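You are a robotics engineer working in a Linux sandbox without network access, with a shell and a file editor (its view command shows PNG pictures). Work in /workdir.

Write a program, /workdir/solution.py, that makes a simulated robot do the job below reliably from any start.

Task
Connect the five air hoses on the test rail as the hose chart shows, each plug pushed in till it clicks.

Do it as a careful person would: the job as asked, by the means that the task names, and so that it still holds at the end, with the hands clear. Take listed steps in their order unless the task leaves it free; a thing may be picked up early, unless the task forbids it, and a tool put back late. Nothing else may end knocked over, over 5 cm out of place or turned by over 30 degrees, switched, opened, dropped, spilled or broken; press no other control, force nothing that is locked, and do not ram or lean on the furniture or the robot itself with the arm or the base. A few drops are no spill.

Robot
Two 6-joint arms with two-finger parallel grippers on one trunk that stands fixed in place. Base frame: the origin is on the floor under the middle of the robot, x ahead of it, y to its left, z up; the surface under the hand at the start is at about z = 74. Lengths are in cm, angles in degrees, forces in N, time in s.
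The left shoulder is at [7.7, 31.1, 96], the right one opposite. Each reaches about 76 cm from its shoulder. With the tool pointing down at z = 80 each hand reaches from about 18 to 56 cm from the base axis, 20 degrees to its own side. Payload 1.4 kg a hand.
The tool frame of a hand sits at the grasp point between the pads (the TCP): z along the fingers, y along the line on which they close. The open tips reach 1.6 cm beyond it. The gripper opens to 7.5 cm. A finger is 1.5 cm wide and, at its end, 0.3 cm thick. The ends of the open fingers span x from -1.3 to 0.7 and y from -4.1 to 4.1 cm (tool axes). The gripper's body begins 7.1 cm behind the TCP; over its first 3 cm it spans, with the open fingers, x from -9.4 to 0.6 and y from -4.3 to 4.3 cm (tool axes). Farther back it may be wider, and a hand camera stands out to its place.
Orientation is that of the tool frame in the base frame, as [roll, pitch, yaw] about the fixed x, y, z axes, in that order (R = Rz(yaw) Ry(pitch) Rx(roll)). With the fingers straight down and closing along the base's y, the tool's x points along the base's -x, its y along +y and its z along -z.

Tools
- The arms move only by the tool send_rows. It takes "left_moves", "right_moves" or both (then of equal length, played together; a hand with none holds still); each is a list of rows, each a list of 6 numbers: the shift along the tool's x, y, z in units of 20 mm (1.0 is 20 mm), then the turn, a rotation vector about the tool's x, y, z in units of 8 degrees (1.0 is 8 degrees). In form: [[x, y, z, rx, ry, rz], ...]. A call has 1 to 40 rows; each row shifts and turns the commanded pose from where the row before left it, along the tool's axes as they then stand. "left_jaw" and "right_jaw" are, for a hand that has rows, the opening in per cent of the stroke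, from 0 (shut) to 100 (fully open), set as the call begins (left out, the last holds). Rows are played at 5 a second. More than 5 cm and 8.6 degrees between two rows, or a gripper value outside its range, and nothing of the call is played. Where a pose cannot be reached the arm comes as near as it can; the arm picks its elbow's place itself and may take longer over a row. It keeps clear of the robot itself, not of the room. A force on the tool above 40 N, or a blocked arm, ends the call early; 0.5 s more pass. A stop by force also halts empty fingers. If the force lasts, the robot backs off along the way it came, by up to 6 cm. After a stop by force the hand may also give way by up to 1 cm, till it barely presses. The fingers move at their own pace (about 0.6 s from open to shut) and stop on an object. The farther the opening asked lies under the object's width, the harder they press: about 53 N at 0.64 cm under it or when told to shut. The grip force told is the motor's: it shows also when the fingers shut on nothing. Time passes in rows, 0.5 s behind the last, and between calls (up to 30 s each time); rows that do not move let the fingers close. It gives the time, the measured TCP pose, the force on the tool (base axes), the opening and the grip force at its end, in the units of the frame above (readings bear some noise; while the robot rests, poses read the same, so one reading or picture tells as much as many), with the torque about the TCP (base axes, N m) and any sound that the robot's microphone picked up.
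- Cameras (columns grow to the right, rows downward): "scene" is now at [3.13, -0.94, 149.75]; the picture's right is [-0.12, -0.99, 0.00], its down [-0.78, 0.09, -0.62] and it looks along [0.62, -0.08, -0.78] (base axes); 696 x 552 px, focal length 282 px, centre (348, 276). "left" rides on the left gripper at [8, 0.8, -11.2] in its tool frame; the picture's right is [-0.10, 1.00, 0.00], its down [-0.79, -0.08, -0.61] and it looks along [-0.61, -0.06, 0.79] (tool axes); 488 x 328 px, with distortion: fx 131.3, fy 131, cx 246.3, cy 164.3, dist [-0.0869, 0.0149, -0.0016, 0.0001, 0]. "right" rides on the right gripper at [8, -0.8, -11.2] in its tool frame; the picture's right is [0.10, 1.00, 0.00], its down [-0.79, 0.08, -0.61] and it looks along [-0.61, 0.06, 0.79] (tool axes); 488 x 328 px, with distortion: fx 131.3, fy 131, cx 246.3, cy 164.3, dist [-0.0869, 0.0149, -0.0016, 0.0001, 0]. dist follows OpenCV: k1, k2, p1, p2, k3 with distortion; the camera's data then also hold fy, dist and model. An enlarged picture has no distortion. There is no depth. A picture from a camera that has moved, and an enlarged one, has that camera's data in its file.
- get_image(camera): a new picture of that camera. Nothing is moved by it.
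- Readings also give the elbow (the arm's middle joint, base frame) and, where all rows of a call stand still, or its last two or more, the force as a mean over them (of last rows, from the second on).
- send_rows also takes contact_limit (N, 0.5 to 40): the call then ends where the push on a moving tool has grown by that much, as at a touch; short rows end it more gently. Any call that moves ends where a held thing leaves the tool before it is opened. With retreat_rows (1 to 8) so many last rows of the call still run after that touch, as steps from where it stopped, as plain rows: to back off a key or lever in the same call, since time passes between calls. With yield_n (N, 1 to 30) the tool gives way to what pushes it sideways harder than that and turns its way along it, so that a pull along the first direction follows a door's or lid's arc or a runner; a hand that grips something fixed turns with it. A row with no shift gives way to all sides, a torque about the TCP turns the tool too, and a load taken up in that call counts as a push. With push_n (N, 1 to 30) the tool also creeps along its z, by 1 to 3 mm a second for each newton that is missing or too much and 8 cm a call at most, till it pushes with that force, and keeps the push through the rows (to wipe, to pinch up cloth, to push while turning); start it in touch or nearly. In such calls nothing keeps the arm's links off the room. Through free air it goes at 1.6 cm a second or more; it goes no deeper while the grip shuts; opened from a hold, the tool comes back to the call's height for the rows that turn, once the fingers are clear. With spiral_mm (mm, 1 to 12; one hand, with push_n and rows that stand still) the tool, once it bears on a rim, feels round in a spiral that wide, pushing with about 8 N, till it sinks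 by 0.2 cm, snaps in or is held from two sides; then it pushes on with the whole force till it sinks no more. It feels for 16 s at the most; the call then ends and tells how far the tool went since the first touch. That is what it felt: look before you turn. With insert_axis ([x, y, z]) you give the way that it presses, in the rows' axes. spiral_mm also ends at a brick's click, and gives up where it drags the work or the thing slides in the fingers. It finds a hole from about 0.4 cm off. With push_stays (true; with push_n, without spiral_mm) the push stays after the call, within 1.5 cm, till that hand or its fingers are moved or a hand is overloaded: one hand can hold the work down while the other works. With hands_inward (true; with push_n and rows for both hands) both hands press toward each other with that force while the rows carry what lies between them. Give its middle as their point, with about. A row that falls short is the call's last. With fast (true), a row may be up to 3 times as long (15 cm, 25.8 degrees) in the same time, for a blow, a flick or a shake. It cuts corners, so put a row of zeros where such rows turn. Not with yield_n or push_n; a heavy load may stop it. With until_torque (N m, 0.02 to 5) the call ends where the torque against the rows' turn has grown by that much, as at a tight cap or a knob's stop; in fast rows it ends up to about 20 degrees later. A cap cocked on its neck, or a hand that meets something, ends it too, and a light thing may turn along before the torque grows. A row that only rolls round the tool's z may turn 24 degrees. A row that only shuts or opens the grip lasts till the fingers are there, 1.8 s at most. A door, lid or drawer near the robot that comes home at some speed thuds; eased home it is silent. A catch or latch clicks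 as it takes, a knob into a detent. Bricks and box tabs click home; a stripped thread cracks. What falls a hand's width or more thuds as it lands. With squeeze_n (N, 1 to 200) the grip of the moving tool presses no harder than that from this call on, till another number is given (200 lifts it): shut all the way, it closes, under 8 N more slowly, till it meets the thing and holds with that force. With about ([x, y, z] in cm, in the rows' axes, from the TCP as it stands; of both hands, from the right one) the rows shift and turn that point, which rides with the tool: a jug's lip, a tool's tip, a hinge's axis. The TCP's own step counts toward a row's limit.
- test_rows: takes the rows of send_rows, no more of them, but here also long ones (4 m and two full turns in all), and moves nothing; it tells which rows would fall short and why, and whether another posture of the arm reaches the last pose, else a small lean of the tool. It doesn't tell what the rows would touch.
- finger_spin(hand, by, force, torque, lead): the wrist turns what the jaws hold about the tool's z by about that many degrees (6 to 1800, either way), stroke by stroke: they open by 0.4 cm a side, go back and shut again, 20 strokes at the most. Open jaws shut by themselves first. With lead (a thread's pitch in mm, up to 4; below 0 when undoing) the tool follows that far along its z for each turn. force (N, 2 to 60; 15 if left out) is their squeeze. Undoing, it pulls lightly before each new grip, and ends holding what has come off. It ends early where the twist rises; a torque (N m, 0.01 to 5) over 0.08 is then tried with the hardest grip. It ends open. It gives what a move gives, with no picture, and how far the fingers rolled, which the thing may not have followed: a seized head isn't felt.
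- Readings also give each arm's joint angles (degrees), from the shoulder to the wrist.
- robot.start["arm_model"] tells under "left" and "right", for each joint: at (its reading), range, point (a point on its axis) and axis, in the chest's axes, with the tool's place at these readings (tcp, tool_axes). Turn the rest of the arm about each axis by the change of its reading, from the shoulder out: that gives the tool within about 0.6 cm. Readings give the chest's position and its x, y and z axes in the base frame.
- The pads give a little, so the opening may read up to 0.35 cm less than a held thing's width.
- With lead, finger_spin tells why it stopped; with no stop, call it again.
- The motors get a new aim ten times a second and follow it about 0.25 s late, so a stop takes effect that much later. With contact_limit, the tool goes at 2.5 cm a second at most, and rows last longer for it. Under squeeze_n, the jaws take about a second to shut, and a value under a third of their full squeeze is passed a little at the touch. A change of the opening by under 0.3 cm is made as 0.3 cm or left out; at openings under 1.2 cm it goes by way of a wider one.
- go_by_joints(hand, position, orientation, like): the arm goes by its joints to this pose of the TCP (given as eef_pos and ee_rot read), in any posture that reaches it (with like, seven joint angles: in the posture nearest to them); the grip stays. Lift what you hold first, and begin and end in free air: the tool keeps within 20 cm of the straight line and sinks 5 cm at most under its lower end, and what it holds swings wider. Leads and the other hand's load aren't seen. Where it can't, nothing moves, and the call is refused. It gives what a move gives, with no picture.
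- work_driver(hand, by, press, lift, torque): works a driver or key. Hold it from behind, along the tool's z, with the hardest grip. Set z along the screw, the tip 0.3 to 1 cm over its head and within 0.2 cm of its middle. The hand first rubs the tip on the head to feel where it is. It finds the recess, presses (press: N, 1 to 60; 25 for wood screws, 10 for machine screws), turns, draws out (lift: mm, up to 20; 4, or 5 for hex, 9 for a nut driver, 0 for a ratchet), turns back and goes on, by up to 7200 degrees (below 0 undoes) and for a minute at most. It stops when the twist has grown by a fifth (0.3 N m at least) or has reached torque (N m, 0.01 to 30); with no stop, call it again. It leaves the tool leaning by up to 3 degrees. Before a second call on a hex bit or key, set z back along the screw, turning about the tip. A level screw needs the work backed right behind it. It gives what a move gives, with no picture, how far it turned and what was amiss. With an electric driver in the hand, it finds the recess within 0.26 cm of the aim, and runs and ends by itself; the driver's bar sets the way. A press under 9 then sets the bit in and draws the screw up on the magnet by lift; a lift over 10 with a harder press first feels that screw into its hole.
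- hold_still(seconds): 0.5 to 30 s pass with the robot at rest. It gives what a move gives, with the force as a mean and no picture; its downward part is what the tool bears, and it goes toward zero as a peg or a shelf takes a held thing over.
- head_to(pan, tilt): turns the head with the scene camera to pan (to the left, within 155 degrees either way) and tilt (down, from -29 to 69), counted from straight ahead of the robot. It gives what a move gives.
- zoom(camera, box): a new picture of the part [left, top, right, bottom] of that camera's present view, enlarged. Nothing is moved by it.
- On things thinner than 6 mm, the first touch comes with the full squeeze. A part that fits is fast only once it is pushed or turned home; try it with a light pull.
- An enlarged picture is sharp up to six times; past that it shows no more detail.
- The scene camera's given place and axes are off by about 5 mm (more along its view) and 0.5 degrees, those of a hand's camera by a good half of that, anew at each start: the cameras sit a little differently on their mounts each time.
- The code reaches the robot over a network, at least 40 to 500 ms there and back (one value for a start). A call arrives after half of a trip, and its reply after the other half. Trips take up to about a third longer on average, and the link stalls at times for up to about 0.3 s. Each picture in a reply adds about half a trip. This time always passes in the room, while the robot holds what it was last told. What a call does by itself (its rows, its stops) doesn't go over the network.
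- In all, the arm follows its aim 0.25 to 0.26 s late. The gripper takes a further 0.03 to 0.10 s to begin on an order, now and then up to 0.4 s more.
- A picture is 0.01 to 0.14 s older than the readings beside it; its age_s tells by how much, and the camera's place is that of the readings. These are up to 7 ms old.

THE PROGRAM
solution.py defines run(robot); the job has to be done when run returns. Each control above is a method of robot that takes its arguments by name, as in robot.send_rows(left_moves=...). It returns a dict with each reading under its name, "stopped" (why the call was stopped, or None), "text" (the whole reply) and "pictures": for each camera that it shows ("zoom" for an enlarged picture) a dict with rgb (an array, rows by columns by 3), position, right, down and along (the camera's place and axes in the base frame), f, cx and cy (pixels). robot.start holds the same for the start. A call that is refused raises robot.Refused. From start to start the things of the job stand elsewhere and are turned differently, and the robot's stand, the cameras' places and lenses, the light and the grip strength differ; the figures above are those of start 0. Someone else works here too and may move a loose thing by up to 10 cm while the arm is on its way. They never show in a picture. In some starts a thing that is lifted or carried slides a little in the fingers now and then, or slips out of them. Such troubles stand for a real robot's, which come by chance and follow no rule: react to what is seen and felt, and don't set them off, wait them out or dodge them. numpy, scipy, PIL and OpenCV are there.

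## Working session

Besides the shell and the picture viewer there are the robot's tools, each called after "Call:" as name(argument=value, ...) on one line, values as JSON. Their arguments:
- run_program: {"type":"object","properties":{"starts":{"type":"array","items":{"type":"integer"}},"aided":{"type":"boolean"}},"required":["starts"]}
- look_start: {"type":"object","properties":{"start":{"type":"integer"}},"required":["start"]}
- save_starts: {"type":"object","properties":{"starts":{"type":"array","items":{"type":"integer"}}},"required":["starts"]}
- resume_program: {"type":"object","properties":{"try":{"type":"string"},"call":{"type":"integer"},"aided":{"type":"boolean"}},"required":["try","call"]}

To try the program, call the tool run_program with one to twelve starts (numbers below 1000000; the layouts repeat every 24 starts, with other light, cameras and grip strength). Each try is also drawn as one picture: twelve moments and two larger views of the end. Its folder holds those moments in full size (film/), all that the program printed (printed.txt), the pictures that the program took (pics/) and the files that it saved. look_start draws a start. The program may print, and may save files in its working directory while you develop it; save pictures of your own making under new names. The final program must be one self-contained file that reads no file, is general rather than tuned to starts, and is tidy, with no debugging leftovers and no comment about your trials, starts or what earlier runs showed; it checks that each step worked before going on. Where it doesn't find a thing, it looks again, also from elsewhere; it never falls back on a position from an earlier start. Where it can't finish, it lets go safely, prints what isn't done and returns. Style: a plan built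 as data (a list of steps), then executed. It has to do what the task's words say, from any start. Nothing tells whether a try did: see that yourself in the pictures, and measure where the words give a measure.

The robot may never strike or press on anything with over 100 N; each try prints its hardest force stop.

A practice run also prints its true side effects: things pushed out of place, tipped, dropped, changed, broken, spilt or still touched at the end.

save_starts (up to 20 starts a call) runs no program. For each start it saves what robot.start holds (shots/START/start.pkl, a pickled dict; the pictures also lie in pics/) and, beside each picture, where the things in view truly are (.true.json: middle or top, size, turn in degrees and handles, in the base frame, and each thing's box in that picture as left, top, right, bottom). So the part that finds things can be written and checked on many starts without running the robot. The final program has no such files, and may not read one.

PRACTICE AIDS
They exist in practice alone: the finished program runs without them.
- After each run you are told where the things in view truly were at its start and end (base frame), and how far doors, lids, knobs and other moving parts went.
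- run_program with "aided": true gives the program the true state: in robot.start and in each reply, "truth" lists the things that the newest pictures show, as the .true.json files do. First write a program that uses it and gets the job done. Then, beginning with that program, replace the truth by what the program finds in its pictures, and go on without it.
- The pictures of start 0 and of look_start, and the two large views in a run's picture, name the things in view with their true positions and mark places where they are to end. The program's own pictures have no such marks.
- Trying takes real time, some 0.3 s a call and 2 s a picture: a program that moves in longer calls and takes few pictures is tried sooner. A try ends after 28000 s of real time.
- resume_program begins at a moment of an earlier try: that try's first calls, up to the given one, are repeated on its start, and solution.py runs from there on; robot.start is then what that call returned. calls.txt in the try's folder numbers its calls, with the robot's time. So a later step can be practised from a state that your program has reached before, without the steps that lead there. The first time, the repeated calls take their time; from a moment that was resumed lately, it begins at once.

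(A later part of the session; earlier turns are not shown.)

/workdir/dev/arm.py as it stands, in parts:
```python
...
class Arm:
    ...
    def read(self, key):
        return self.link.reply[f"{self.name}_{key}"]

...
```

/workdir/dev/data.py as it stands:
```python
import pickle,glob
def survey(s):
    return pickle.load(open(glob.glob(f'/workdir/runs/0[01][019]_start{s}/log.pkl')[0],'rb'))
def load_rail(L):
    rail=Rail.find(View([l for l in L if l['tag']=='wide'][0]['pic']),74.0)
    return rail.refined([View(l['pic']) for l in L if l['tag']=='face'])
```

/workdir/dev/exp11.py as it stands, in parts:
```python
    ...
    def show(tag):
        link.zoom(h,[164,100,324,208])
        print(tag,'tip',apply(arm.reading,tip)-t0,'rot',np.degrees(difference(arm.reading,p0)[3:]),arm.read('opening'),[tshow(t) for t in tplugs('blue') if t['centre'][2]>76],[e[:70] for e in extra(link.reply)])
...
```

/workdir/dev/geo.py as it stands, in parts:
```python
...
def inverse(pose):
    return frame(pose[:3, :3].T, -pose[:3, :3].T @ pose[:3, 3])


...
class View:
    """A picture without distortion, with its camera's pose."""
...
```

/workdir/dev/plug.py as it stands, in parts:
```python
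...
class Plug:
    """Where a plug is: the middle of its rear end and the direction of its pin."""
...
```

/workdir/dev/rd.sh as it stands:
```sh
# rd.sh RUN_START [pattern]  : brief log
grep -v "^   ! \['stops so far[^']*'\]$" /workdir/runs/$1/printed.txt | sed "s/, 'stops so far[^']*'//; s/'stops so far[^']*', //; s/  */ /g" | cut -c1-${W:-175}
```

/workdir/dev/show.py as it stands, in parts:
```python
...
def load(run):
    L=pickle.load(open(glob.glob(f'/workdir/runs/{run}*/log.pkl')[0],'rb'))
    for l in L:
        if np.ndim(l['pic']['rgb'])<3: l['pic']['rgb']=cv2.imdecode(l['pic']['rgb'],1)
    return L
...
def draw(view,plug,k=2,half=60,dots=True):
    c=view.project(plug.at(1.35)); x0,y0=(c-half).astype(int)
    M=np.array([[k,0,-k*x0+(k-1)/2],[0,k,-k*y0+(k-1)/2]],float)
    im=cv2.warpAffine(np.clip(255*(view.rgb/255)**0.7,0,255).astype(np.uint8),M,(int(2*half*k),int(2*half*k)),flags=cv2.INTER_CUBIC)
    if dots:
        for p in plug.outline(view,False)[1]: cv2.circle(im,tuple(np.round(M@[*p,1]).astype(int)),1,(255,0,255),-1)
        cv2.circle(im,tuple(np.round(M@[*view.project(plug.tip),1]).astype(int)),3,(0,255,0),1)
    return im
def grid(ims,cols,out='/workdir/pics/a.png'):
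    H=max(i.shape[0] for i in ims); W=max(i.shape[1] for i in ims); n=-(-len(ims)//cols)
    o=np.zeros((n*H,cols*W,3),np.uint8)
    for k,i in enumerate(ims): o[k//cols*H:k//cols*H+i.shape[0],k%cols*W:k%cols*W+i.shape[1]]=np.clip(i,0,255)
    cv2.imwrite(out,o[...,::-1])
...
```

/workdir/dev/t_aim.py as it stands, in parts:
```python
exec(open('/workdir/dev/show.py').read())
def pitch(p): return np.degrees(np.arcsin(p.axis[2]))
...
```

View /workdir/runs/030_start3/film.png

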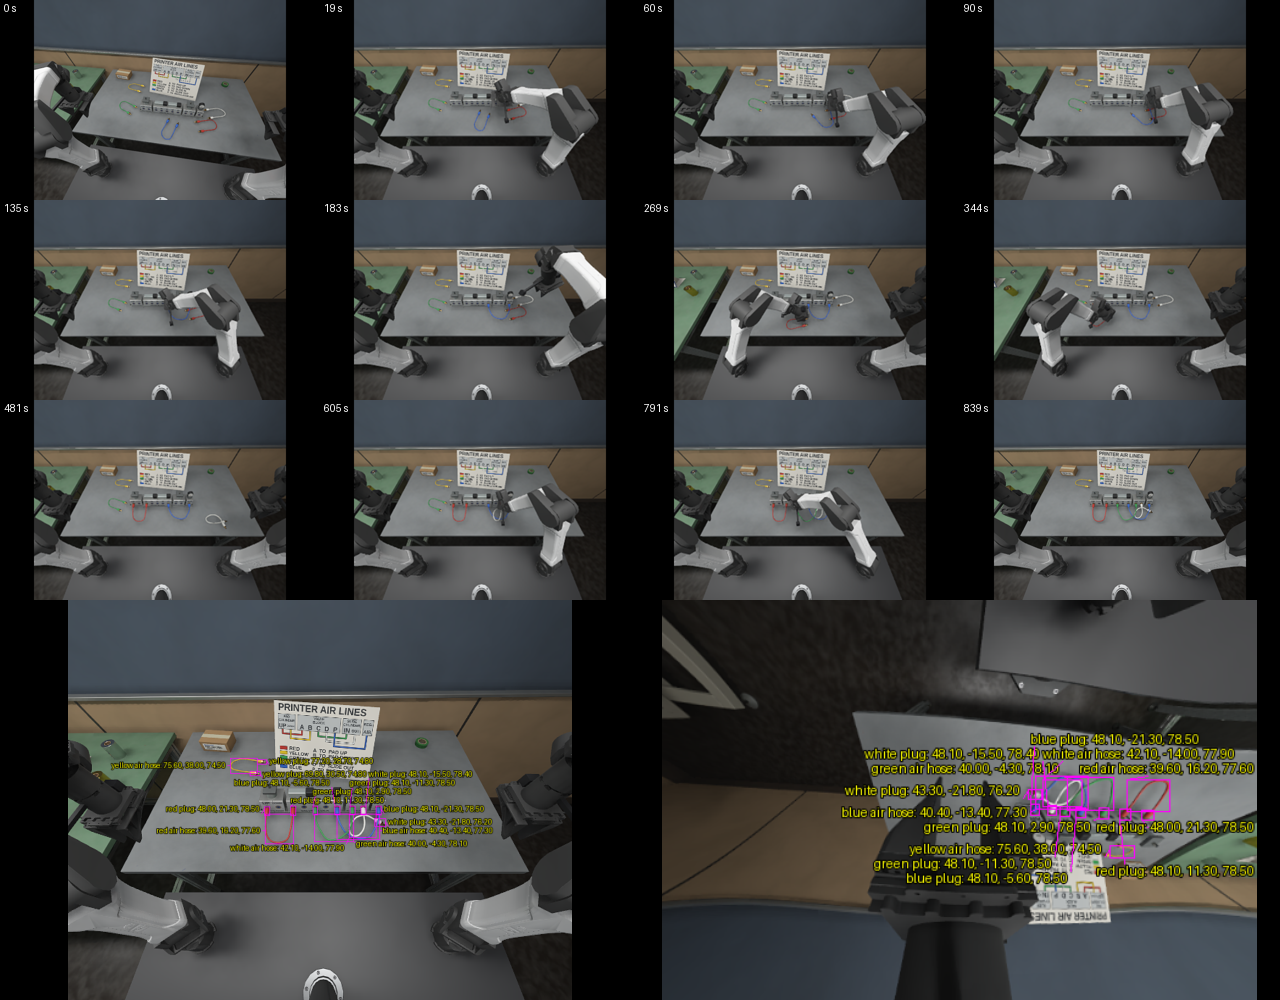

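```bash
cd /workdir; for s in 24 29 25; do echo == $s; W=150 bash dev/rd.sh 030_start$s | grep -v " tip \| rail True\|] held\|lying blue\|other end\|TAKE blue\|FOUND blue" ; done
```

```text
== 24
RAIL [47.9 21.14 78.08] 0.7
 ! ['heard: snap']
 ! ['heard: snap']
c117 [51] FOUND red ['[ 40.49 -34.41 74.48] 82 90', '[ 48.11 -35.28 74.48] 82 90'] 23 spots
c117 TRANSFER to [37.5 9. 75.31] hd 122 cost 1.6+1.8
c117 TAKE red right hose at [ 39.54 -45.27 75.31] hd -70 tilt 15 open 3.6 | ['[41.1, -33.5, 74.8] 82 90', '[48.7, -34.5, 74.8] 82 90']
 opening 0.5 z 0.1 [-2.3, 1.1, 10.1]
c130 [53] FOUND red ['[27.17 -1.16 74.48] -112 90', '[35.53 -4.82 74.48] -105 90'] 22 spots
c130 TAKE red left plug at [35.91 -3.42 75.23] hd -105 tilt 40 open 3.6 | ['[36.5, -4.5, 74.8] -103 90', '[28.0, -1.1, 74.8] -110 90']
 [54] lying red q0.88 d[ 0.63 -0.45 0.41] [34.97 -5.32 74.92] -103 92 | [36.5, -4.5, 74.8] -103 90
 [55] lying red q0.88 d[-0.21 0.21 0.2 ] [35.22 -5.15 75.09] -103 91 | [36.5, -4.5, 74.8] -103 90
 ! ['heard: snap']
 ! ['left hand out of reach, approached as far as the arm can: row 10 (row 10: joint 4 at its end (1 is at the shoulder); short by 0.7 cm and 1.0 degr
c186 [80] FOUND red ['[39.35 7.77 74.48] -45 90'] 23 spots
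c186 TAKE red left plug at [38.33 8.8 75.23] hd -45 tilt 40 open 3.6 | ['[48.1, 21.3, 78.5] 0 91', '[40.3, 7.9, 74.8] -48 90']
 [81] lying red q0.94 d[ 0.36 -0.33 -0.2 ] [39.35 7.26 74.3 ] -47 91 | [40.3, 7.9, 74.8] -48 90
 ! ['stopped in row 4 (left hand): the force on the tool passed its limit at 40 N (the readings are from after the stop); the commanded pose is now th
plug_second ['red', 'A']: the left arm stopped: stopped in row 4 (left hand): the force on the tool passed its limit at 40 N (the readings are from af
 ! ['left hand out of reach, approached as far as the arm can: row 13 (row 13: joint 4 at its end (1 is at the shoulder); short by 0.8 cm and 1.0 degr
c196 [83] FOUND red ['[39.35 7.65 74.48] -45 90'] 22 spots
c196 TAKE red left plug at [38.33 8.67 75.23] hd -45 tilt 40 open 3.6 | ['[48.1, 21.3, 78.5] 0 91', '[40.3, 7.9, 74.8] -48 90']
 [84] lying red q0.94 d[ 0.3 -0.22 -0.25] [39.38 7.26 74.25] -47 91 | [40.3, 7.9, 74.8] -48 90
 [85] lying red q0.84 d[-0.08 -0.16 0.28] [39.2 7.22 74.52] -47 90 | [40.3, 7.9, 74.8] -48 90
plug_second ['red', 'A']: the pin does not find the port
c320 [150] FOUND white ['[ 58.09 -32.68 74.48] 75 90', '[ 65.22 -35.18 74.48] 75 90'] 19 spots
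c320 TRANSFER to [ 36. -46.5 75.18] hd -89 cost 1.6+0.6
c320 TAKE white right hose at [ 57.76 -47.42 75.18] hd 7 tilt 40 open 3.6 | ['[58.7, -32.7, 74.8] 73 90', '[65.9, -35.0, 74.8] 73 90']
 opening 0.42 z 0.5 [-5.3, 1.9, 5.8]
c333 [152] FOUND white [] 19 spots
c333 TRANSFER to [ 48. -39. 75.31] hd -13 cost 1.3+0.2
c333 TAKE white right hose at [ 37.06 -45.61 75.31] hd -25 tilt 15 open 3.6 | ['[30.2, -56.6, 74.9] 72 91', '[32.9, -59.0, 75.0] 52 95']
 opening 0.45 z 0.4 [-6.2, 1.4, 12.7]
c346 [154] FOUND white ['[ 55.39 -28.7 74.48] 53 90', '[ 50.95 -32.61 74.48] 142 90'] 17 spots
c346 TRANSFER to [ 48. -45. 75.23] hd -80 cost 0.5+0.8
c346 TAKE white right plug at [ 54.51 -29.85 75.23] hd 52 tilt 40 open 3.6 | ['[55.9, -28.5, 75.0] 39 79', '[51.1, -32.3, 74.8] 148 90']
 [155] lying white q0.84 d[-0.53 0.13 0.46] [ 55.07 -29.15 74.82] 43 82 | [55.9, -28.5, 75.0] 39 79
 [156] lying white q0.73 d[-0.25 0.06 -0.03] [ 54.84 -29.27 74.82] 43 81 | [55.9, -28.5, 75.0] 39 79
c363 [159] FOUND white ['[ 50.12 -46.48 74.48] -90 90', '[ 47.84 -42.74 74.48] -8 90'] 21 spots
c363 TAKE white right plug at [ 46.41 -42.55 75.23] hd -8 tilt 40 open 3.6 | ['[50.3, -46.0, 74.9] -87 82', '[48.5, -42.1, 74.8] -5 90']
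 [160] lying white q0.83 d[-1.88 0.28 -0. ] [ 46.02 -42.17 74.5 ] -5 91 | [48.5, -42.1, 74.8] -5 90
 [161] lying white q0.86 d[ 0.11 -0.03 0.03] [ 46.12 -42.21 74.54] -5 91 | [48.5, -42.1, 74.8] -5 90
 ! ['stopped in row 4 (right hand): the force on the tool passed its limit at 40 N (the readings are from after the stop); the commanded pose is now t
plug_first ['white', 'OUT', 23.5]: the right arm stopped: stopped in row 4 (right hand): the force on the tool passed its limit at 40 N (the readings 
c375 [163] FOUND white ['[ 50. -46.73 74.48] -90 90', '[ 47.84 -42.61 74.48] -8 90'] 20 spots
c375 TAKE white right plug at [ 46.41 -42.42 75.23] hd -8 tilt 40 open 3.6 | ['[50.3, -46.0, 74.9] -87 82', '[48.5, -42.1, 74.8] -5 90']
 [164] lying white q0.90 d[-1.91 0.09 -0.01] [ 45.96 -42.22 74.49] -5 91 | [48.5, -42.1, 74.8] -5 90
 [165] lying white q0.83 d[0.1 0.01 0.04] [ 46.06 -42.22 74.53] -5 92 | [48.5, -42.1, 74.8] -5 90
plug_first ['white', 'OUT', 23.5]: the plug has slid in the fingers
c402 [170] FOUND green ['[39.53 32.93 74.48] -105 90', '[46.42 30.46 74.48] -112 90'] 20 spots
c402 TRANSFER to [40.5 43.5 75.18] hd 71 cost 1.6+0.5
c402 TAKE green left hose at [47.62 43.97 75.18] hd -25 tilt 40 open 3.6 | ['[47.7, 30.2, 74.8] -109 90', '[40.5, 32.7, 74.8] -109 90']
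 opening 0.42 z 0.4 [-1.9, -1.5, 6.5]
c415 [172] FOUND green ['[45.23 53.98 74.48] 45 90', '[42.03 55.57 74.48] 105 90'] 18 spots
c415 TAKE green left plug at [42.41 54.17 75.23] hd 105 tilt 40 open 3.6 | ['[43.5, 56.0, 74.9] -84 86', '[46.3, 54.0, 75.0] -141 97']
 [173] lying green q0.86 d[ 1.15 1.47 -0.29] [40.44 56.32 74.14] 96 87 | [43.5, 56.0, 74.9] -84 86
 [174] lying green q0.60 d[1.22 0.37 0.14] [39.92 57.5 74.23] 98 88 | [42.9, 57.3, 74.9] -83 86
plug_first ['green', 'IN', 19.0]: the fingers did not close on it
c428 [176] FOUND green ['[42.92 54.89 74.48] 38 90', '[39.12 56.6 74.48] 90 90'] 19 spots
c428 TRANSFER to [42. 43.5 75.31] hd -17 cost 1.3+0.2
c428 TAKE green left hose at [35.16 49.66 75.31] hd 43 tilt 15 open 3.6 | ['[40.5, 56.9, 74.9] -88 86', '[44.0, 55.0, 75.1] -149 97']
plug_first ['green', 'IN', 19.0]: the fingers did not close on it
c443 [178] FOUND yellow ['[67. 26.53 74.48] -90 90', '[60. 26.9 74.48] -90 90'] 20 spots
c443 TRANSFER to [37.5 37.5 75.18] hd 83 cost 1.8+1.0
c443 TAKE yellow left hose at [62.18 39.92 75.18] hd 11 tilt 40 open 3.6 | ['[68.6, 26.6, 74.8] -92 90', '[61.1, 27.0, 74.8] -93 90']
plug_first ['yellow', 'DOWN', 15.0]: the fingers did not close on it
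c454 [180] FOUND yellow ['[67. 26.4 74.48] -90 90', '[59.86 26.91 74.48] -83 90'] 19 spots
c454 TRANSFER to [37.5 37.5 75.18] hd 83 cost 1.8+1.0
c454 TAKE yellow left hose at [62.18 39.92 75.18] hd 11 tilt 40 open 3.6 | ['[68.6, 26.6, 74.8] -92 90', '[61.1, 27.0, 74.8] -93 90']
plug_first ['yellow', 'DOWN', 15.0]: the fingers did not close on it
RESULT ++++++------- 1125.2
== 29
RAIL [48.43 21.46 78.65] 0.1
 ! ['heard: snap']
 ! ['heard: snap']
c87 [35] FOUND red ['[ 38.45 -21.39 75.05] 120 90', '[ 44.82 -17.26 75.05] 120 90'] 21 spots
c87 TRANSFER to [37.5 9. 75.87] hd 105 cost 2.3+1.7
c87 TAKE red right hose at [ 43.09 -30.15 75.87] hd -51 tilt 15 open 3.6 | ['[38.6, -21.3, 74.8] 123 90', '[45.0, -17.2, 74.8] 123 90']
 opening 0.52 z -0.0 [-2.4, -0.7, 7.4]
c100 [37] FOUND red ['[32.11 -1.34 75.05] -83 90', '[37.51 -1.97 75.05] -98 90'] 21 spots
c100 TAKE red left plug at [37.7 -0.53 75.8 ] hd -98 tilt 40 open 3.6 | ['[38.2, -2.0, 74.8] -97 90', '[32.5, -1.4, 74.8] -87 90']
 [38] lying red q0.90 d[ 0.39 -0.49 -0.03] [36.98 -2.29 75.06] -97 93 | [38.2, -2.0, 74.8] -97 90
 [39] lying red q0.86 d[-0.26 0.15 0.2 ] [37.16 -2.04 75.23] -97 92 | [38.2, -2.0, 74.8] -97 90
 ! ['heard: snap']
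c133 [50] FOUND red ['[41.67 8.73 75.05] -38 90'] 22 spots
c133 TAKE red left plug at [40.52 9.62 75.8 ] hd -38 tilt 40 open 3.6 | ['[48.2, 21.3, 78.5] 0 90', '[42.3, 8.5, 74.8] -41 90']
 [51] lying red q0.94 d[ 0.38 -0.27 -0.43] [41.78 8.25 74.66] -41 93 | [42.3, 8.5, 74.8] -41 90
 [52] lying red q0.82 d[-0.31 -0.01 0.33] [41.53 8.46 74.95] -41 91 | [42.3, 8.5, 74.8] -41 90
 ! ['heard: snap']
c170 [67] FOUND white ['[ 59.36 -31.16 75.05] 82 90', '[ 66.86 -32.53 75.05] 82 90'] 20 spots
c170 TRANSFER to [ 39. -37.5 75.74] hd -79 cost 1.7+0.7
c170 TAKE white right hose at [ 60.28 -45.39 75.74] hd 5 tilt 40 open 3.6 | ['[60.0, -31.3, 74.8] 80 90', '[67.4, -32.6, 74.8] 80 90']
 opening 0.44 z 0.2 [-3.9, 0.7, 4.4]
c183 [69] FOUND white ['[ 35.83 -49.89 75.05] -142 90', '[ 27.65 -43.23 75.05] -135 90'] 20 spots
c183 TRANSFER to [ 42. -40.5 75.87] hd 23 cost 1.8+0.2
c183 TAKE white right hose at [ 41.93 -41.37 75.87] hd -73 tilt 15 open 3.6 | ['[28.1, -43.0, 74.9] 43 91', '[36.4, -50.1, 74.8] 37 90']
 opening 0.48 z 0.2 [-2.4, -0.3, 11.3]
c196 [71] FOUND white ['[ 45.47 -39.45 75.05] -75 90', '[ 52.95 -45.03 75.05] 15 90'] 20 spots
c196 TAKE white right plug at [ 51.55 -45.41 75.8 ] hd 15 tilt 40 open 3.6 | ['[53.4, -45.3, 74.8] -170 90', '[45.9, -39.6, 74.8] 104 90']
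 [72] lying white q0.83 d[ 0.03 0.4 -0.03] [ 52.88 -44.71 75.03] 10 91 | [53.4, -45.3, 74.8] -170 90
 [73] lying white q0.88 d[ 0.11 -0.1 -0.05] [ 53.01 -44.79 74.99] 10 91 | [53.4, -45.3, 74.8] -170 90
 ! ['heard: snap']
c226 [82] FOUND white ['[37.77 -7.05 75.05] -53 90'] 21 spots
c226 TAKE white left plug at [36.88 -5.9 75.8 ] hd -52 tilt 40 open 3.6 | ['[48.1, -15.5, 78.5] -180 90', '[38.4, -7.3, 74.8] 126 90']
 [83] lying white q0.91 d[-0.33 -0.04 0.2 ] [37.52 -6.82 75.27] -54 92 | [38.4, -7.3, 74.8] 126 90
 [84] lying white q0.86 d[ 0.09 -0.04 -0. ] [37.54 -6.91 75.27] -54 92 | [38.4, -7.3, 74.8] 126 90
plug_second ['white', 'D']: the plug has slid in the fingers
c246 [89] FOUND white ['[37.92 -7.64 75.05] -38 90'] 23 spots
c246 TAKE white left plug at [36.77 -6.76 75.8 ] hd -38 tilt 40 open 3.6 | ['[48.1, -15.5, 78.5] -180 90', '[38.0, -7.8, 76.7] 132 117']
 [90] lying white q0.65 d[ 0.47 -0.36 1.87] [38.02 -8.27 76.83] -43 84 | [38.0, -7.8, 76.7] 132 117
 [91] lying white q0.58 d[ 0.1 -0.19 -0.02] [37.93 -8.5 76.78] -45 83 | [38.0, -7.8, 76.7] 132 117
plug_second ['white', 'D']: the fingers did not close on it
c259 [93] FOUND green ['[47.98 38.2 75.05] -128 90', '[53.86 34.33 75.05] -128 90'] 20 spots
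c259 TRANSFER to [37.5 48. 75.74] hd 93 cost 1.9+1.3
c259 TAKE green left hose at [58.29 47.39 75.74] hd -15 tilt 40 open 3.6 | ['[54.1, 33.7, 74.9] -128 87', '[48.5, 37.6, 74.8] -124 90']
 opening 0.48 z -0.4 [-4.6, -2.7, 2.0]
c272 [95] FOUND green ['[28.53 40.14 75.05] -173 90', '[25.21 47.8 75.05] -158 90'] 21 spots
c272 TRANSFER to [37.5 40.5 75.83] hd -54 cost 1.9+1.2
c272 TAKE green left hose at [38.51 47.23 75.83] hd 90 tilt 30 open 3.6 | ['[25.3, 47.3, 75.2] 28 99', '[28.7, 39.9, 75.3] 11 102']
 opening 0.48 z -0.3 [-0.9, -0.8, 6.5]
c285 [97] FOUND green ['[26.15 34.75 75.05] 180 90', '[25.18 42.16 75.05] -165 90'] 21 spots
c285 TRANSFER to [37.5 42. 75.87] hd 82 cost 1.7+1.5
c285 TAKE green left hose at [35.92 43.02 75.87] hd -38 tilt 15 open 3.6 | ['[26.4, 34.8, 74.9] 177 90', '[25.6, 41.7, 74.9] -161 83']
 opening 0.52 z -0.4 [-3.3, 0.2, 6.6]
c298 [99] FOUND green ['[30.71 34.42 75.05] -158 90', '[27.3 37.21 75.05] -112 90'] 21 spots
c298 TRANSFER to [37.5 48. 75.87] hd 89 cost 1.6+0.4
c298 TAKE green left hose at [36.68 46.18 75.87] hd -31 tilt 15 open 3.6 | ['[27.6, 36.7, 75.0] 63 96', '[30.9, 34.0, 75.3] 26 102']
 opening 0.48 z -0.4 [-1.4, -1.4, 6.7]
plug_first ['green', 'IN', 19.0]: the plug does not come to lie within reach
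c313 [101] FOUND green ['[24.78 44.64 75.05] -173 90'] 19 spots
c313 TRANSFER to [30. 1.5 75.87] hd -69 cost 1.3+0.7
c313 TAKE green left hose at [37.19 46.25 75.87] hd 27 tilt 15 open 3.6 | ['[25.3, 44.3, 74.8] 176 69', '[27.1, 55.7, 74.9] 178 86']
 opening 0.48 z -0.4 [-2.6, -1.6, 6.3]
c326 [103] FOUND green ['[33.2 13.16 75.05] 68 90', '[42.58 6.41 75.05] 68 90'] 21 spots
c326 TAKE green right plug at [42.02 5.07 75.8 ] hd 68 tilt 40 open 3.6 | ['[33.7, 13.1, 75.0] 62 74', '[43.0, 6.4, 74.9] 65 86']
 [104] lying green q0.82 d[0.83 1.08 0.12] [41.91 7.58 75.14] 66 88 | [43.0, 6.4, 74.9] 65 86
 [105] lying green q0.86 d[0. 0.04 0.05] [41.87 7.6 75.18] 66 87 | [43.0, 6.4, 74.9] 65 86
plug_first ['green', 'IN', 19.0]: the pin does not find the port
c467 [176] FOUND yellow ['[67.92 30.39 75.05] -60 90', '[60.93 27.26 75.05] -60 90'] 21 spots
c467 TRANSFER to [51. 33. 75.8] hd 12 cost 1.0+0.0
c467 TAKE yellow left plug at [60.2 28.52 75.8 ] hd -60 tilt 40 open 3.6 | ['[68.3, 30.2, 74.8] -63 90', '[61.7, 26.4, 74.8] -64 90']
 [177] lying yellow q0.90 d[ 1.32 -0.25 -0.45] [61.3 25.96 74.62] -65 92 | [61.7, 26.4, 74.8] -64 90
 [178] lying yellow q0.88 d[-0.31 -0.01 0.17] [61.16 26.24 74.78] -65 91 | [61.7, 26.4, 74.8] -64 90
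c484 [181] FOUND yellow ['[52.41 33.95 75.05] 23 90', '[48.86 42.05 75.05] 30 90'] 19 spots
c484 TAKE yellow left plug at [47.61 41.33 75.8 ] hd 30 tilt 40 open 3.6 | ['[49.3, 41.8, 74.8] 26 90', '[52.8, 33.5, 74.8] 20 90']
 [182] lying yellow q0.92 d[ 0.06 -0.17 -0.47] [49.02 41.88 74.61] 26 92 | [49.3, 41.8, 74.8] 26 90
 [183] lying yellow q0.83 d[-0.21 0.01 0.22] [48.82 41.79 74.83] 26 93 | [49.3, 41.8, 74.8] 26 90
 ! ['heard: snap']
c514 [192] FOUND yellow ['[40.02 3.33 75.05] -53 90'] 21 spots
c514 TAKE yellow left plug at [39.13 4.48 75.8 ] hd -52 tilt 40 open 3.6 | ['[48.1, 17.1, 78.5] 0 91', '[40.7, 3.2, 75.0] -45 81']
 [193] lying yellow q0.94 d[-0.01 -0.36 0.18] [39.82 3.21 75.13] -43 83 | [40.7, 3.2, 75.0] -45 81
 [194] lying yellow q0.81 d[-0.14 0.03 0.13] [39.74 3.31 75.28] -44 83 | [40.7, 3.2, 75.0] -45 81
plug_second ['yellow', 'B']: the plug has slid in the fingers
c534 [199] FOUND yellow ['[39.64 3.33 75.05] -53 90'] 20 spots
c534 TAKE yellow left plug at [38.76 4.48 75.8 ] hd -52 tilt 40 open 3.6 | ['[48.1, 17.1, 78.5] 0 90', '[40.4, 3.0, 75.0] -51 81']
 [200] lying yellow q0.92 d[ 0.33 -0.29 0.03] [39.64 2.92 74.97] -50 83 | [40.4, 3.0, 75.0] -51 81
 [201] lying yellow q0.79 d[-0.12 0.18 0.07] [39.71 3.12 75.06] -50 83 | [40.4, 3.0, 75.0] -51 81
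plug_second ['yellow', 'B']: the plug has slid in the fingers
RESULT ++++++++---+- 1473.2
== 25
RAIL [49.8 21.5 77.91] 0.5
 ! ['right hand out of reach, approached as far as the arm can: row 14 (row 14: joint 4 at its end (1 is at the shoulder); short by 0.6 cm and 1.0 deg
 ! ['heard: snap']
 ! ['heard: snap']
c81 [31] FOUND red ['[ 67.95 -16.14 74.31] 120 90'] 16 spots
c81 TRANSFER to [43.5 0. 75. ] hd 97 cost 5.6+5.1
c81 TAKE red right hose at [ 66.32 -28.72 75. ] hd 1 tilt 40 open 5.2 | ['[60.2, -20.1, 74.8] 122 90', '[66.7, -16.2, 74.8] 122 90']
 opening 0.4 z 0.2 [-6.7, -0.5, 3.6]
c94 [33] FOUND red ['[35.39 -8.34 74.31] -98 90', '[ 41.05 -10.41 74.31] -112 90'] 21 spots
c94 TRANSFER to [46.5 48. 75.06] hd 34 cost 0.4+0.1
c94 TAKE red left plug at [35.58 -6.91 75.06] hd -98 tilt 40 open 3.6 | ['[38.6, -10.1, 77.5] -114 86', '[34.4, -8.6, 74.8] -99 90']
 [34] lying red q0.91 d[ 0.68 -0.45 -0.34] [34.85 -8.95 74.01] -98 93 | [34.4, -8.6, 74.8] -99 90
 [35] lying red q0.83 d[-0.24 -0.13 0.28] [34.75 -8.68 74.26] -98 91 | [34.4, -8.6, 74.8] -99 90
c111 [38] FOUND red ['[36.09 55.32 74.31] 75 90', '[48.8 48.02 74.31] 38 90'] 22 spots
c111 TAKE red left plug at [35.72 53.92 75.06] hd 75 tilt 40 open 3.6 | ['[47.9, 47.5, 75.0] 36 74']
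 [39] lying red q0.92 d[ 1.56 0.65 -0.24] [35.84 57. 74.13] 77 94 | [35.5, 55.2, 74.8] 76 90
 [40] lying red q0.84 d[-0.29 0.17 0.27] [35.61 56.74 74.37] 77 93 | [35.5, 55.2, 74.8] 76 90
 ! ['heard: snap']
c141 [49] FOUND red ['[42.23 8.02 74.31] -45 90'] 21 spots
c141 TAKE red left plug at [41.2 9.05 75.06] hd -45 tilt 40 open 3.6 | ['[41.3, 7.7, 75.0] -47 74']
 [50] lying red q0.91 d[ 0.36 -0.81 0.16] [41.93 7.27 74.25] -40 75 | [41.3, 7.7, 75.0] -47 74
 [51] lying red q0.79 d[-0.17 0.23 -0.03] [41.94 7.55 74.25] -41 74 | [41.3, 7.7, 75.0] -47 74
 ! ['heard: snap']
c169 [60] FOUND white ['[ 74.1 -24.02 74.31] 45 90', '[ 78.64 -28.7 74.31] 53 90'] 20 spots
c169 TRANSFER to [ 40.5 -39. 75. ] hd -58 cost 2.3+0.4
c169 TAKE white right hose at [ 68.71 -37.17 75. ] hd 2 tilt 40 open 3.6 | ['[72.5, -24.5, 74.8] 45 90', '[77.2, -28.9, 74.8] 52 90']
 opening 0.45 z 0.3 [2.4, 0.2, 1.7]
c182 [62] FOUND white ['[ 43.99 -49.09 74.31] -83 90', '[ 46.99 -47.18 74.31] -30 90'] 18 spots
c182 TAKE white right plug at [ 45.73 -46.45 75.06] hd -30 tilt 40 open 3.6 | ['[44.9, -46.9, 75.0] 150 96', '[42.5, -49.2, 74.9] 93 85']
 [63] lying white q0.81 d[-1.16 -0.32 0.1 ] [ 45.81 -46.89 74.5 ] -31 96 | [44.9, -46.9, 75.0] 150 96
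 [64] lying white q0.66 d[ 0.25 0.16 -0.28] [ 46.13 -46.9 74.26] -31 97 | [44.9, -46.9, 75.0] 150 96
plug_first ['white', 'OUT', 23.5]: the plug has slid in the fingers
c205 [69] FOUND white ['[ 46.74 -46.43 74.31] -30 90', '[ 44. -48.73 74.31] -90 90'] 18 spots
c205 TAKE white right plug at [ 45.48 -45.7 75.06] hd -30 tilt 40 open 3.6 | ['[44.9, -46.4, 75.0] 150 96', '[42.5, -48.7, 74.9] 93 86']
 [70] lying white q0.74 d[-1.05 -0.54 0.36] [ 45.55 -46.37 74.76] -30 96 | [44.9, -46.4, 75.0] 150 96
 [71] lying white q0.69 d[ 0.6 0.13 -0.49] [ 46.17 -46.59 74.37] -31 99 | [44.9, -46.4, 75.0] 150 96
 ! ['stopped in row 4 (right hand): the force on the tool passed its limit at 40 N (the readings are from after the stop); the commanded pose is now t
plug_first ['white', 'OUT', 23.5]: the right arm stopped: stopped in row 4 (right hand): the force on the tool passed its limit at 40 N (the readings 
c221 [73] FOUND green ['[48.95 28.59 74.31] -67 90', '[55.7 32.09 74.31] -67 90'] 21 spots
c221 TRANSFER to [39. 6. 75.06] hd 28 cost 1.0+1.5
c221 TAKE green left plug at [55.15 33.43 75.06] hd -67 tilt 40 open 3.6 | ['[55.1, 31.9, 74.8] -62 90', '[48.3, 28.4, 74.8] -62 90']
 [74] lying green q0.92 d[-0.57 -0. -0.67] [55.54 32.65 73.65] -63 91 | [55.1, 31.9, 74.8] -62 90
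 [75] lying green q0.86 d[-0.15 0.08 0.16] [55.55 32.82 73.8 ] -63 90 | [55.1, 31.9, 74.8] -62 90
c238 [78] FOUND green ['[43.45 -2.53 74.31] 15 90', '[40.79 6.2 74.31] 23 90'] 21 spots
c238 TAKE green right plug at [42.05 -2.91 75.06] hd 15 tilt 40 open 3.6 | ['[39.5, 5.9, 74.8] 24 90', '[42.2, -2.7, 74.8] 16 90']
 [79] lying green q0.90 d[-0.09 0.2 -0.22] [43.3 -2.32 74.13] 17 93 | [42.2, -2.7, 74.8] 16 90
 [80] lying green q0.84 d[-0.18 0. 0.13] [43.12 -2.38 74.24] 17 92 | [42.2, -2.7, 74.8] 16 90
 ! ['heard: snap']
c271 [91] FOUND green ['[42.48 1.48 74.31] 45 90'] 22 spots
c271 TAKE green right plug at [41.45 0.45 75.06] hd 45 tilt 40 open 3.6 | ['[41.7, 1.4, 74.8] 43 90', '[48.1, -11.3, 78.5] 0 90']
 [92] lying green q0.84 d[ 0.27 -0.01 -0.23] [42.69 1.64 74.11] 43 92 | [41.7, 1.4, 74.8] 43 90
 [93] lying green q0.86 d[0.03 0.02 0.08] [42.7 1.67 74.18] 43 92 | [41.7, 1.4, 74.8] 43 90
 ! ['heard: snap']
 ! ['right hand out of reach, approached as far as the arm can: row 20 (row 20: joint 4 at its end (1 is at the shoulder); short by 0.6 cm and 1.0 deg
c308 [108] FOUND yellow ['[68.62 26.65 74.31] -90 90', '[61.47 26.93 74.31] -75 90'] 19 spots
c308 TRANSFER to [49.5 42. 75.06] hd 33 cost 1.5+0.1
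c308 TAKE yellow left plug at [61.09 28.33 75.06] hd -75 tilt 40 open 3.6 | ['[67.9, 26.2, 74.8] -87 90']
 [109] lying yellow q0.92 d[ 0.31 -0.67 -0.64] [60.72 26.43 73.68] -87 91 | [60.3, 25.7, 74.8] -86 90
 [110] lying yellow q0.86 d[-0.4 -0.55 0.19] [60.09 26.81 73.86] -91 90 | [59.5, 25.7, 74.8] -91 90
c325 [113] FOUND yellow ['[45.67 47.77 74.31] 38 90', '[50.92 41.52 74.31] 38 90'] 21 spots
c325 TAKE yellow left plug at [44.52 46.88 75.06] hd 38 tilt 40 open 3.6 | ['[44.9, 47.6, 74.8] 40 90']
 [114] lying yellow q0.94 d[ 0.68 0.67 -0.21] [45.78 48.75 74.14] 40 93 | [44.9, 47.6, 74.8] 40 90
 [115] lying yellow q0.81 d[-0.14 0.06 0.1 ] [45.64 48.7 74.25] 40 94 | [44.9, 47.6, 74.8] 40 90
 ! ['heard: snap']
c380 [138] FOUND yellow ['[42.6 4.02 74.31] -45 90'] 22 spots
c380 TAKE yellow left plug at [41.58 5.05 75.06] hd -45 tilt 40 open 3.6 | ['[48.2, 17.1, 78.5] 0 90', '[41.7, 4.0, 74.8] -44 90']
 [139] lying yellow q0.94 d[-0.02 -0.16 -0.24] [42.5 3.95 74.1 ] -43 92 | [41.7, 4.0, 74.8] -44 90
 [140] lying yellow q0.86 d[-0.05 -0.17 0.09] [42.34 3.86 74.17] -43 91 | [41.7, 4.0, 74.8] -44 90
 ! ['heard: snap']
RESULT +++++++--++++ 1029.7
```

```bash
cd /workdir; W=150 bash dev/rd.sh 030_start24 | awk '/c196 \[83\]/,/does not find/' | head -32; echo; W=150 bash dev/rd.sh 030_start29 | awk '/c326 TAKE/,/does not find/' | head -30; echo;  W=150 bash dev/rd.sh 030_start29 | awk '/c226 TAKE/,/slid/'; W=150 bash dev/rd.sh 030_start25 | awk '/c182 TAKE/,/slid/'
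```

```text
c196 [83] FOUND red ['[39.35 7.65 74.48] -45 90'] 22 spots
c196 TAKE red left plug at [38.33 8.67 75.23] hd -45 tilt 40 open 3.6 | ['[48.1, 21.3, 78.5] 0 91', '[40.3, 7.9, 74.8] -48 90']
 [84] lying red q0.94 d[ 0.3 -0.22 -0.25] [39.38 7.26 74.25] -47 91 | [40.3, 7.9, 74.8] -48 90
 [85] lying red q0.84 d[-0.08 -0.16 0.28] [39.2 7.22 74.52] -47 90 | [40.3, 7.9, 74.8] -48 90
 [86] held q0.76 sc0.73 r54/54 d[-0.08 -0.28 0.06] s1.37 a1.16 t42 [38.36 7.68 78.52] -47 88 | [39.5, 8.3, 78.9] -49 88
 [87] held q0.73 sc0.65 r54/54 d[-0.01 0.07 -0.04] s1.37 a1.20 t42 [44.22 11.02 79.39] -0 90 | [45.2, 11.2, 79.7] -1 91
 c209 tip [0.08 1.65 1.28] hd -0.9 p -0.3 | [45.2, 11.2, 79.7] -1 91
 c212 tip [0.03 0.54 0.29] hd 0.2 p 0.8 | [46.3, 11.2, 78.7] 1 92
 c215 tip [ 0.03 0.69 -0.08] hd -0.6 p -0.0 | [46.1, 11.3, 78.4] 0 91
 c219 tip [ 0. -0.26 -0.01] hd 0.1 p -0.1 | [47.1, 11.3, 78.5] 0 91
 c222 tip [ 0.02 -1.04 -0.03] hd -0.3 p 0.6 | [47.9, 11.3, 78.5] 0 91
 c225 tip [-0. -1.03 -0.04] hd 0.0 p -0.4 | [47.9, 11.3, 78.5] 0 90
 c228 tip [-0. -1.02 -0.02] hd -0.0 p -0.1 | [47.9, 11.3, 78.5] 0 90
 [101] held q0.74 sc0.67 r54/54 d[ 0.05 -0.01 0.02] s1.39 a1.18 t43 [44.38 11.11 79.49] 1 90 | [45.3, 11.2, 80.0] 0 91
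 c233 tip [0.13 1.53 1.53] hd 0.2 p -0.4 | [45.3, 11.2, 80.0] 0 91
 c236 tip [ 0.09 0.6 -0.19] hd -0.4 p 0.5 | [46.2, 11.2, 78.3] 0 91
 c240 tip [ 0. -0.61 0. ] hd -0.1 p 0.6 | [47.5, 11.3, 78.5] 0 91
 c243 tip [ 0.04 -1.01 -0.03] hd -0.3 p 0.8 | [47.9, 11.3, 78.5] 0 91
 c246 tip [-0. -0.99 -0.03] hd 0.1 p -0.0 | [47.9, 11.3, 78.5] 0 91
 c249 tip [ 0.01 -0.98 -0.01] hd -0.5 p -0.4 | [47.9, 11.3, 78.5] 0 90
 [113] held q0.74 sc0.65 r51/51 d[ 0.07 -0.04 -0.03] s1.39 a1.18 t44 [44.1 11.07 79.38] 1 90 | [44.9, 11.0, 79.9] 0 90
 c254 tip [0.27 1.89 1.43] hd -0.1 p -0.5 | [44.9, 11.0, 79.9] 0 90
 c257 tip [-0.16 0.57 0.2 ] hd 0.5 p -0.1 | [46.3, 11.4, 78.6] 1 91
 c260 tip [-0.01 0.77 0.24] hd -0.1 p -0.1 | [46.1, 11.3, 78.7] 0 91
 c264 tip [ 0.02 -0.32 -0.01] hd -0.7 p 0.2 | [47.2, 11.3, 78.5] 0 91
 c267 tip [ 0.02 -0.96 0.02] hd -0.3 p 0.3 | [47.9, 11.3, 78.5] 0 91
 c270 tip [ 0.06 -0.97 -0.03] hd -0.6 p 0.3 | [47.9, 11.3, 78.5] 0 91
 c273 tip [-0. -0.98 -0.02] hd -0.1 p -0.6 | [47.9, 11.3, 78.5] 0 90
 [127] held q0.80 sc0.62 r51/51 d[ 0.08 0.03 -0.03] s1.37 a1.14 t45 [44.32 11.08 79.41] 0 90 | [45.3, 11.2, 79.8] 0 91
 c278 tip [0.07 1.6 1.43] hd -0.0 p -0.3 | [45.3, 11.2, 79.8] 0 91
 c281 tip [0.17 0.64 0.13] hd -0.3 p 0.2 | [46.2, 11.1, 78.6] 1 91
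 c284 tip [ 0.28 0.69 -0.1 ] hd 0.7 p -0.0 | [46.2, 11.0, 78.4] 1 91

c326 TAKE green right plug at [42.02 5.07 75.8 ] hd 68 tilt 40 open 3.6 | ['[33.7, 13.1, 75.0] 62 74', '[43.0, 6.4, 74.9] 65 86']
 [104] lying green q0.82 d[0.83 1.08 0.12] [41.91 7.58 75.14] 66 88 | [43.0, 6.4, 74.9] 65 86
 [105] lying green q0.86 d[0. 0.04 0.05] [41.87 7.6 75.18] 66 87 | [43.0, 6.4, 74.9] 65 86
 [106] held q0.77 sc0.69 r48/48 d[-0.13 -0.3 -0.14] s1.29 a0.95 t43 [41.3 6.57 78.68] 66 86 | [42.3, 5.5, 78.3] 65 85
 [107] held q0.77 sc0.50 r48/48 d[-0. 0.06 0.06] s1.29 a0.91 t43 [ 44.62 -11.06 79.76] 1 90 | [45.1, -11.3, 79.5] 1 89
 c341 tip [-0.13 1.75 1.02] hd 1.2 p -0.2 | [45.1, -11.3, 79.5] 1 89
 c344 tip [-0.04 0.82 -0.07] hd -0.3 p -0.3 | [46.1, -11.3, 78.5] -1 90
 [111] held q0.77 sc0.66 r48/51 d[-0.06 0.17 -0.02] s1.39 a1.00 t42 [ 46.69 -11.02 78.68] 0 91 | [47.2, -11.3, 78.5] 0 90
 c348 tip [-0.02 -0.36 0.03] hd -0.2 p 0.5 | [47.2, -11.3, 78.5] 0 90
 c351 tip [-0.01 -0.34 0.03] hd 0.2 p -1.6 | [47.2, -11.3, 78.6] 0 88
 c354 tip [-0.01 -0.34 0.03] hd 0.6 p -1.9 | [47.2, -11.3, 78.6] 0 88
 c357 tip [-0.01 -0.35 0.03] hd 0.5 p -1.9 | [47.2, -11.3, 78.6] 0 88
 [119] held q0.77 sc0.51 r51/54 d[0.13 0.02 0.01] s1.30 a0.95 t44 [ 44.89 -11.21 80.16] 0 90 | [45.4, -11.4, 80.0] -1 90
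 c362 tip [0.11 1.42 1.46] hd -0.2 p -0.1 | [45.4, -11.4, 80.0] -1 90
 c365 tip [ 0.06 0.42 -0.03] hd -0.3 p 0.3 | [46.4, -11.4, 78.5] 0 90
 c368 tip [-0.15 0.69 -0.1 ] hd 0.3 p 0.3 | [46.2, -11.2, 78.4] 0 90
 c371 tip [ 0.07 0.61 -0.15] hd -0.1 p 0.2 | [46.2, -11.4, 78.3] 0 90
 c375 tip [ 0.07 -0.42 0.07] hd -0.8 p 0.3 | [47.2, -11.3, 78.5] -1 90
 c378 tip [-0.02 -0.36 0.02] hd 0.3 p -1.0 | [47.2, -11.3, 78.5] 0 88
 c381 tip [-0.02 -0.37 0.01] hd 0.4 p -0.9 | [47.2, -11.3, 78.5] 0 89
 c384 tip [-0.03 -0.33 -0.01] hd 0.4 p -1.4 | [47.2, -11.3, 78.5] 0 88
 [135] held q0.74 sc0.48 r54/54 d[0.05 0.02 0. ] s1.30 a1.00 t43 [ 44.85 -11. 80.11] 1 90 | [45.4, -11.3, 80.0] 0 90
 c389 tip [-0.02 1.4 1.48] hd 0.2 p 0.5 | [45.4, -11.3, 80.0] 0 90
 c392 tip [0.01 0.78 0.1 ] hd -0.1 p -0.4 | [46.1, -11.3, 78.6] -1 89
 c396 tip [-0.01 -0.32 0.01] hd -0.2 p 0.2 | [47.2, -11.3, 78.5] 0 90
 c399 tip [-0.02 -0.37 0.02] hd 0.3 p -1.1 | [47.2, -11.3, 78.6] 0 88
 c402 tip [-0.02 -0.37 0.02] hd 0.4 p -0.7 | [47.2, -11.3, 78.5] 0 89
 c405 tip [ 0.03 -0.34 0.01] hd 0.1 p -1.3 | [47.2, -11.3, 78.5] 0 89
 [147] held q0.71 sc0.50 r54/54 d[0.05 0.17 0.05] s1.31 a0.99 t43 [ 44.71 -11.13 80.03] 1 91 | [45.2, -11.4, 79.9] 0 90
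 c410 tip [0.02 1.58 1.39] hd 0.7 p 0.7 | [45.2, -11.4, 79.9] 0 90

c226 TAKE white left plug at [36.88 -5.9 75.8 ] hd -52 tilt 40 open 3.6 | ['[48.1, -15.5, 78.5] -180 90', '[38.4, -7.3, 74.8] 126 90']
 [83] lying white q0.91 d[-0.33 -0.04 0.2 ] [37.52 -6.82 75.27] -54 92 | [38.4, -7.3, 74.8] 126 90
 [84] lying white q0.86 d[ 0.09 -0.04 -0. ] [37.54 -6.91 75.27] -54 92 | [38.4, -7.3, 74.8] 126 90
 [85] held q0.42 sc0.26 r24/24 d[-0.18 -0.27 0.32] s0.90 a0.29 t42 [36.85 -6.33 79.43] -57 86 | [37.7, -7.0, 78.5] 127 88
 [86] held q0.57 sc0.54 r15/15 d[-0.6 -0.11 -0.11] s1.53 a0.57 t39 [43.97 -1.11 79.79] 2 93 | [45.4, -1.4, 79.2] -178 92
 c239 tip [0.06 2.47 1.03] hd 1.5 p 3.2 | [45.4, -1.4, 79.2] -178 92
plug_second ['white', 'D']: the plug has slid in the fingers
c182 TAKE white right plug at [ 45.73 -46.45 75.06] hd -30 tilt 40 open 3.6 | ['[44.9, -46.9, 75.0] 150 96', '[42.5, -49.2, 74.9] 93 85']
 [63] lying white q0.81 d[-1.16 -0.32 0.1 ] [ 45.81 -46.89 74.5 ] -31 96 | [44.9, -46.9, 75.0] 150 96
 [64] lying white q0.66 d[ 0.25 0.16 -0.28] [ 46.13 -46.9 74.26] -31 97 | [44.9, -46.9, 75.0] 150 96
 [65] held q0.58 sc0.46 r6/6 d[ 0.3 0.43 -0.07] s0.85 a0.51 t48 [ 45.46 -46.28 78.22] -29 80 | [44.0, -46.0, 78.8] 149 93
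 [66] held q0.59 sc0.33 r6/33 d[-1.06 0.04 1.62] s1.99 a-1.27 t52 [ 45.26 -15.58 80.6 ] 2 85 | [45.0, -15.6, 79.4] -178 102
 c197 tip [0.1 2.84 2.58] hd 1.9 p -3.5 | [45.0, -15.6, 79.4] -178 102
plug_first ['white', 'OUT', 23.5]: the plug has slid in the fingers
```

```bash
cd /workdir; cat > dev/t_v.py <<'E'
exec(open('/workdir/dev/show.py').read())
ims=[]
for arg in sys.argv[2:]:
    run,idx=arg.split(':'); L=load(run)
    for i in map(int,idx.split(',')):
        l=L[i]; v=View(l['pic'])
        if 'fit' in l and l['cam']!='scene':
            v.pose=l['tool']@inverse(l['reading'])@v.pose
            im=draw(v,Plug(*l['fit']),1.35,120,dots=sys.argv[1]=='d')
        else:
            k=324/v.rgb.shape[0]; im=cv2.resize(np.clip(255*(v.rgb/255)**0.7,0,255).astype(np.uint8),None,fx=k,fy=k,interpolation=cv2.INTER_AREA)
        im=np.ascontiguousarray(im); cv2.putText(im,f"{run[-2:]}:{i} {l['tag']}",(4,14),0,0.5,(255,255,0),1); ims.append(im)
grid(ims,4 if max(i.shape[1] for i in ims)<330 else 3)
E
python dev/t_v.py d 030_start29:112,114,116 030_start24:85,86,95
```

```text
(no output)
```

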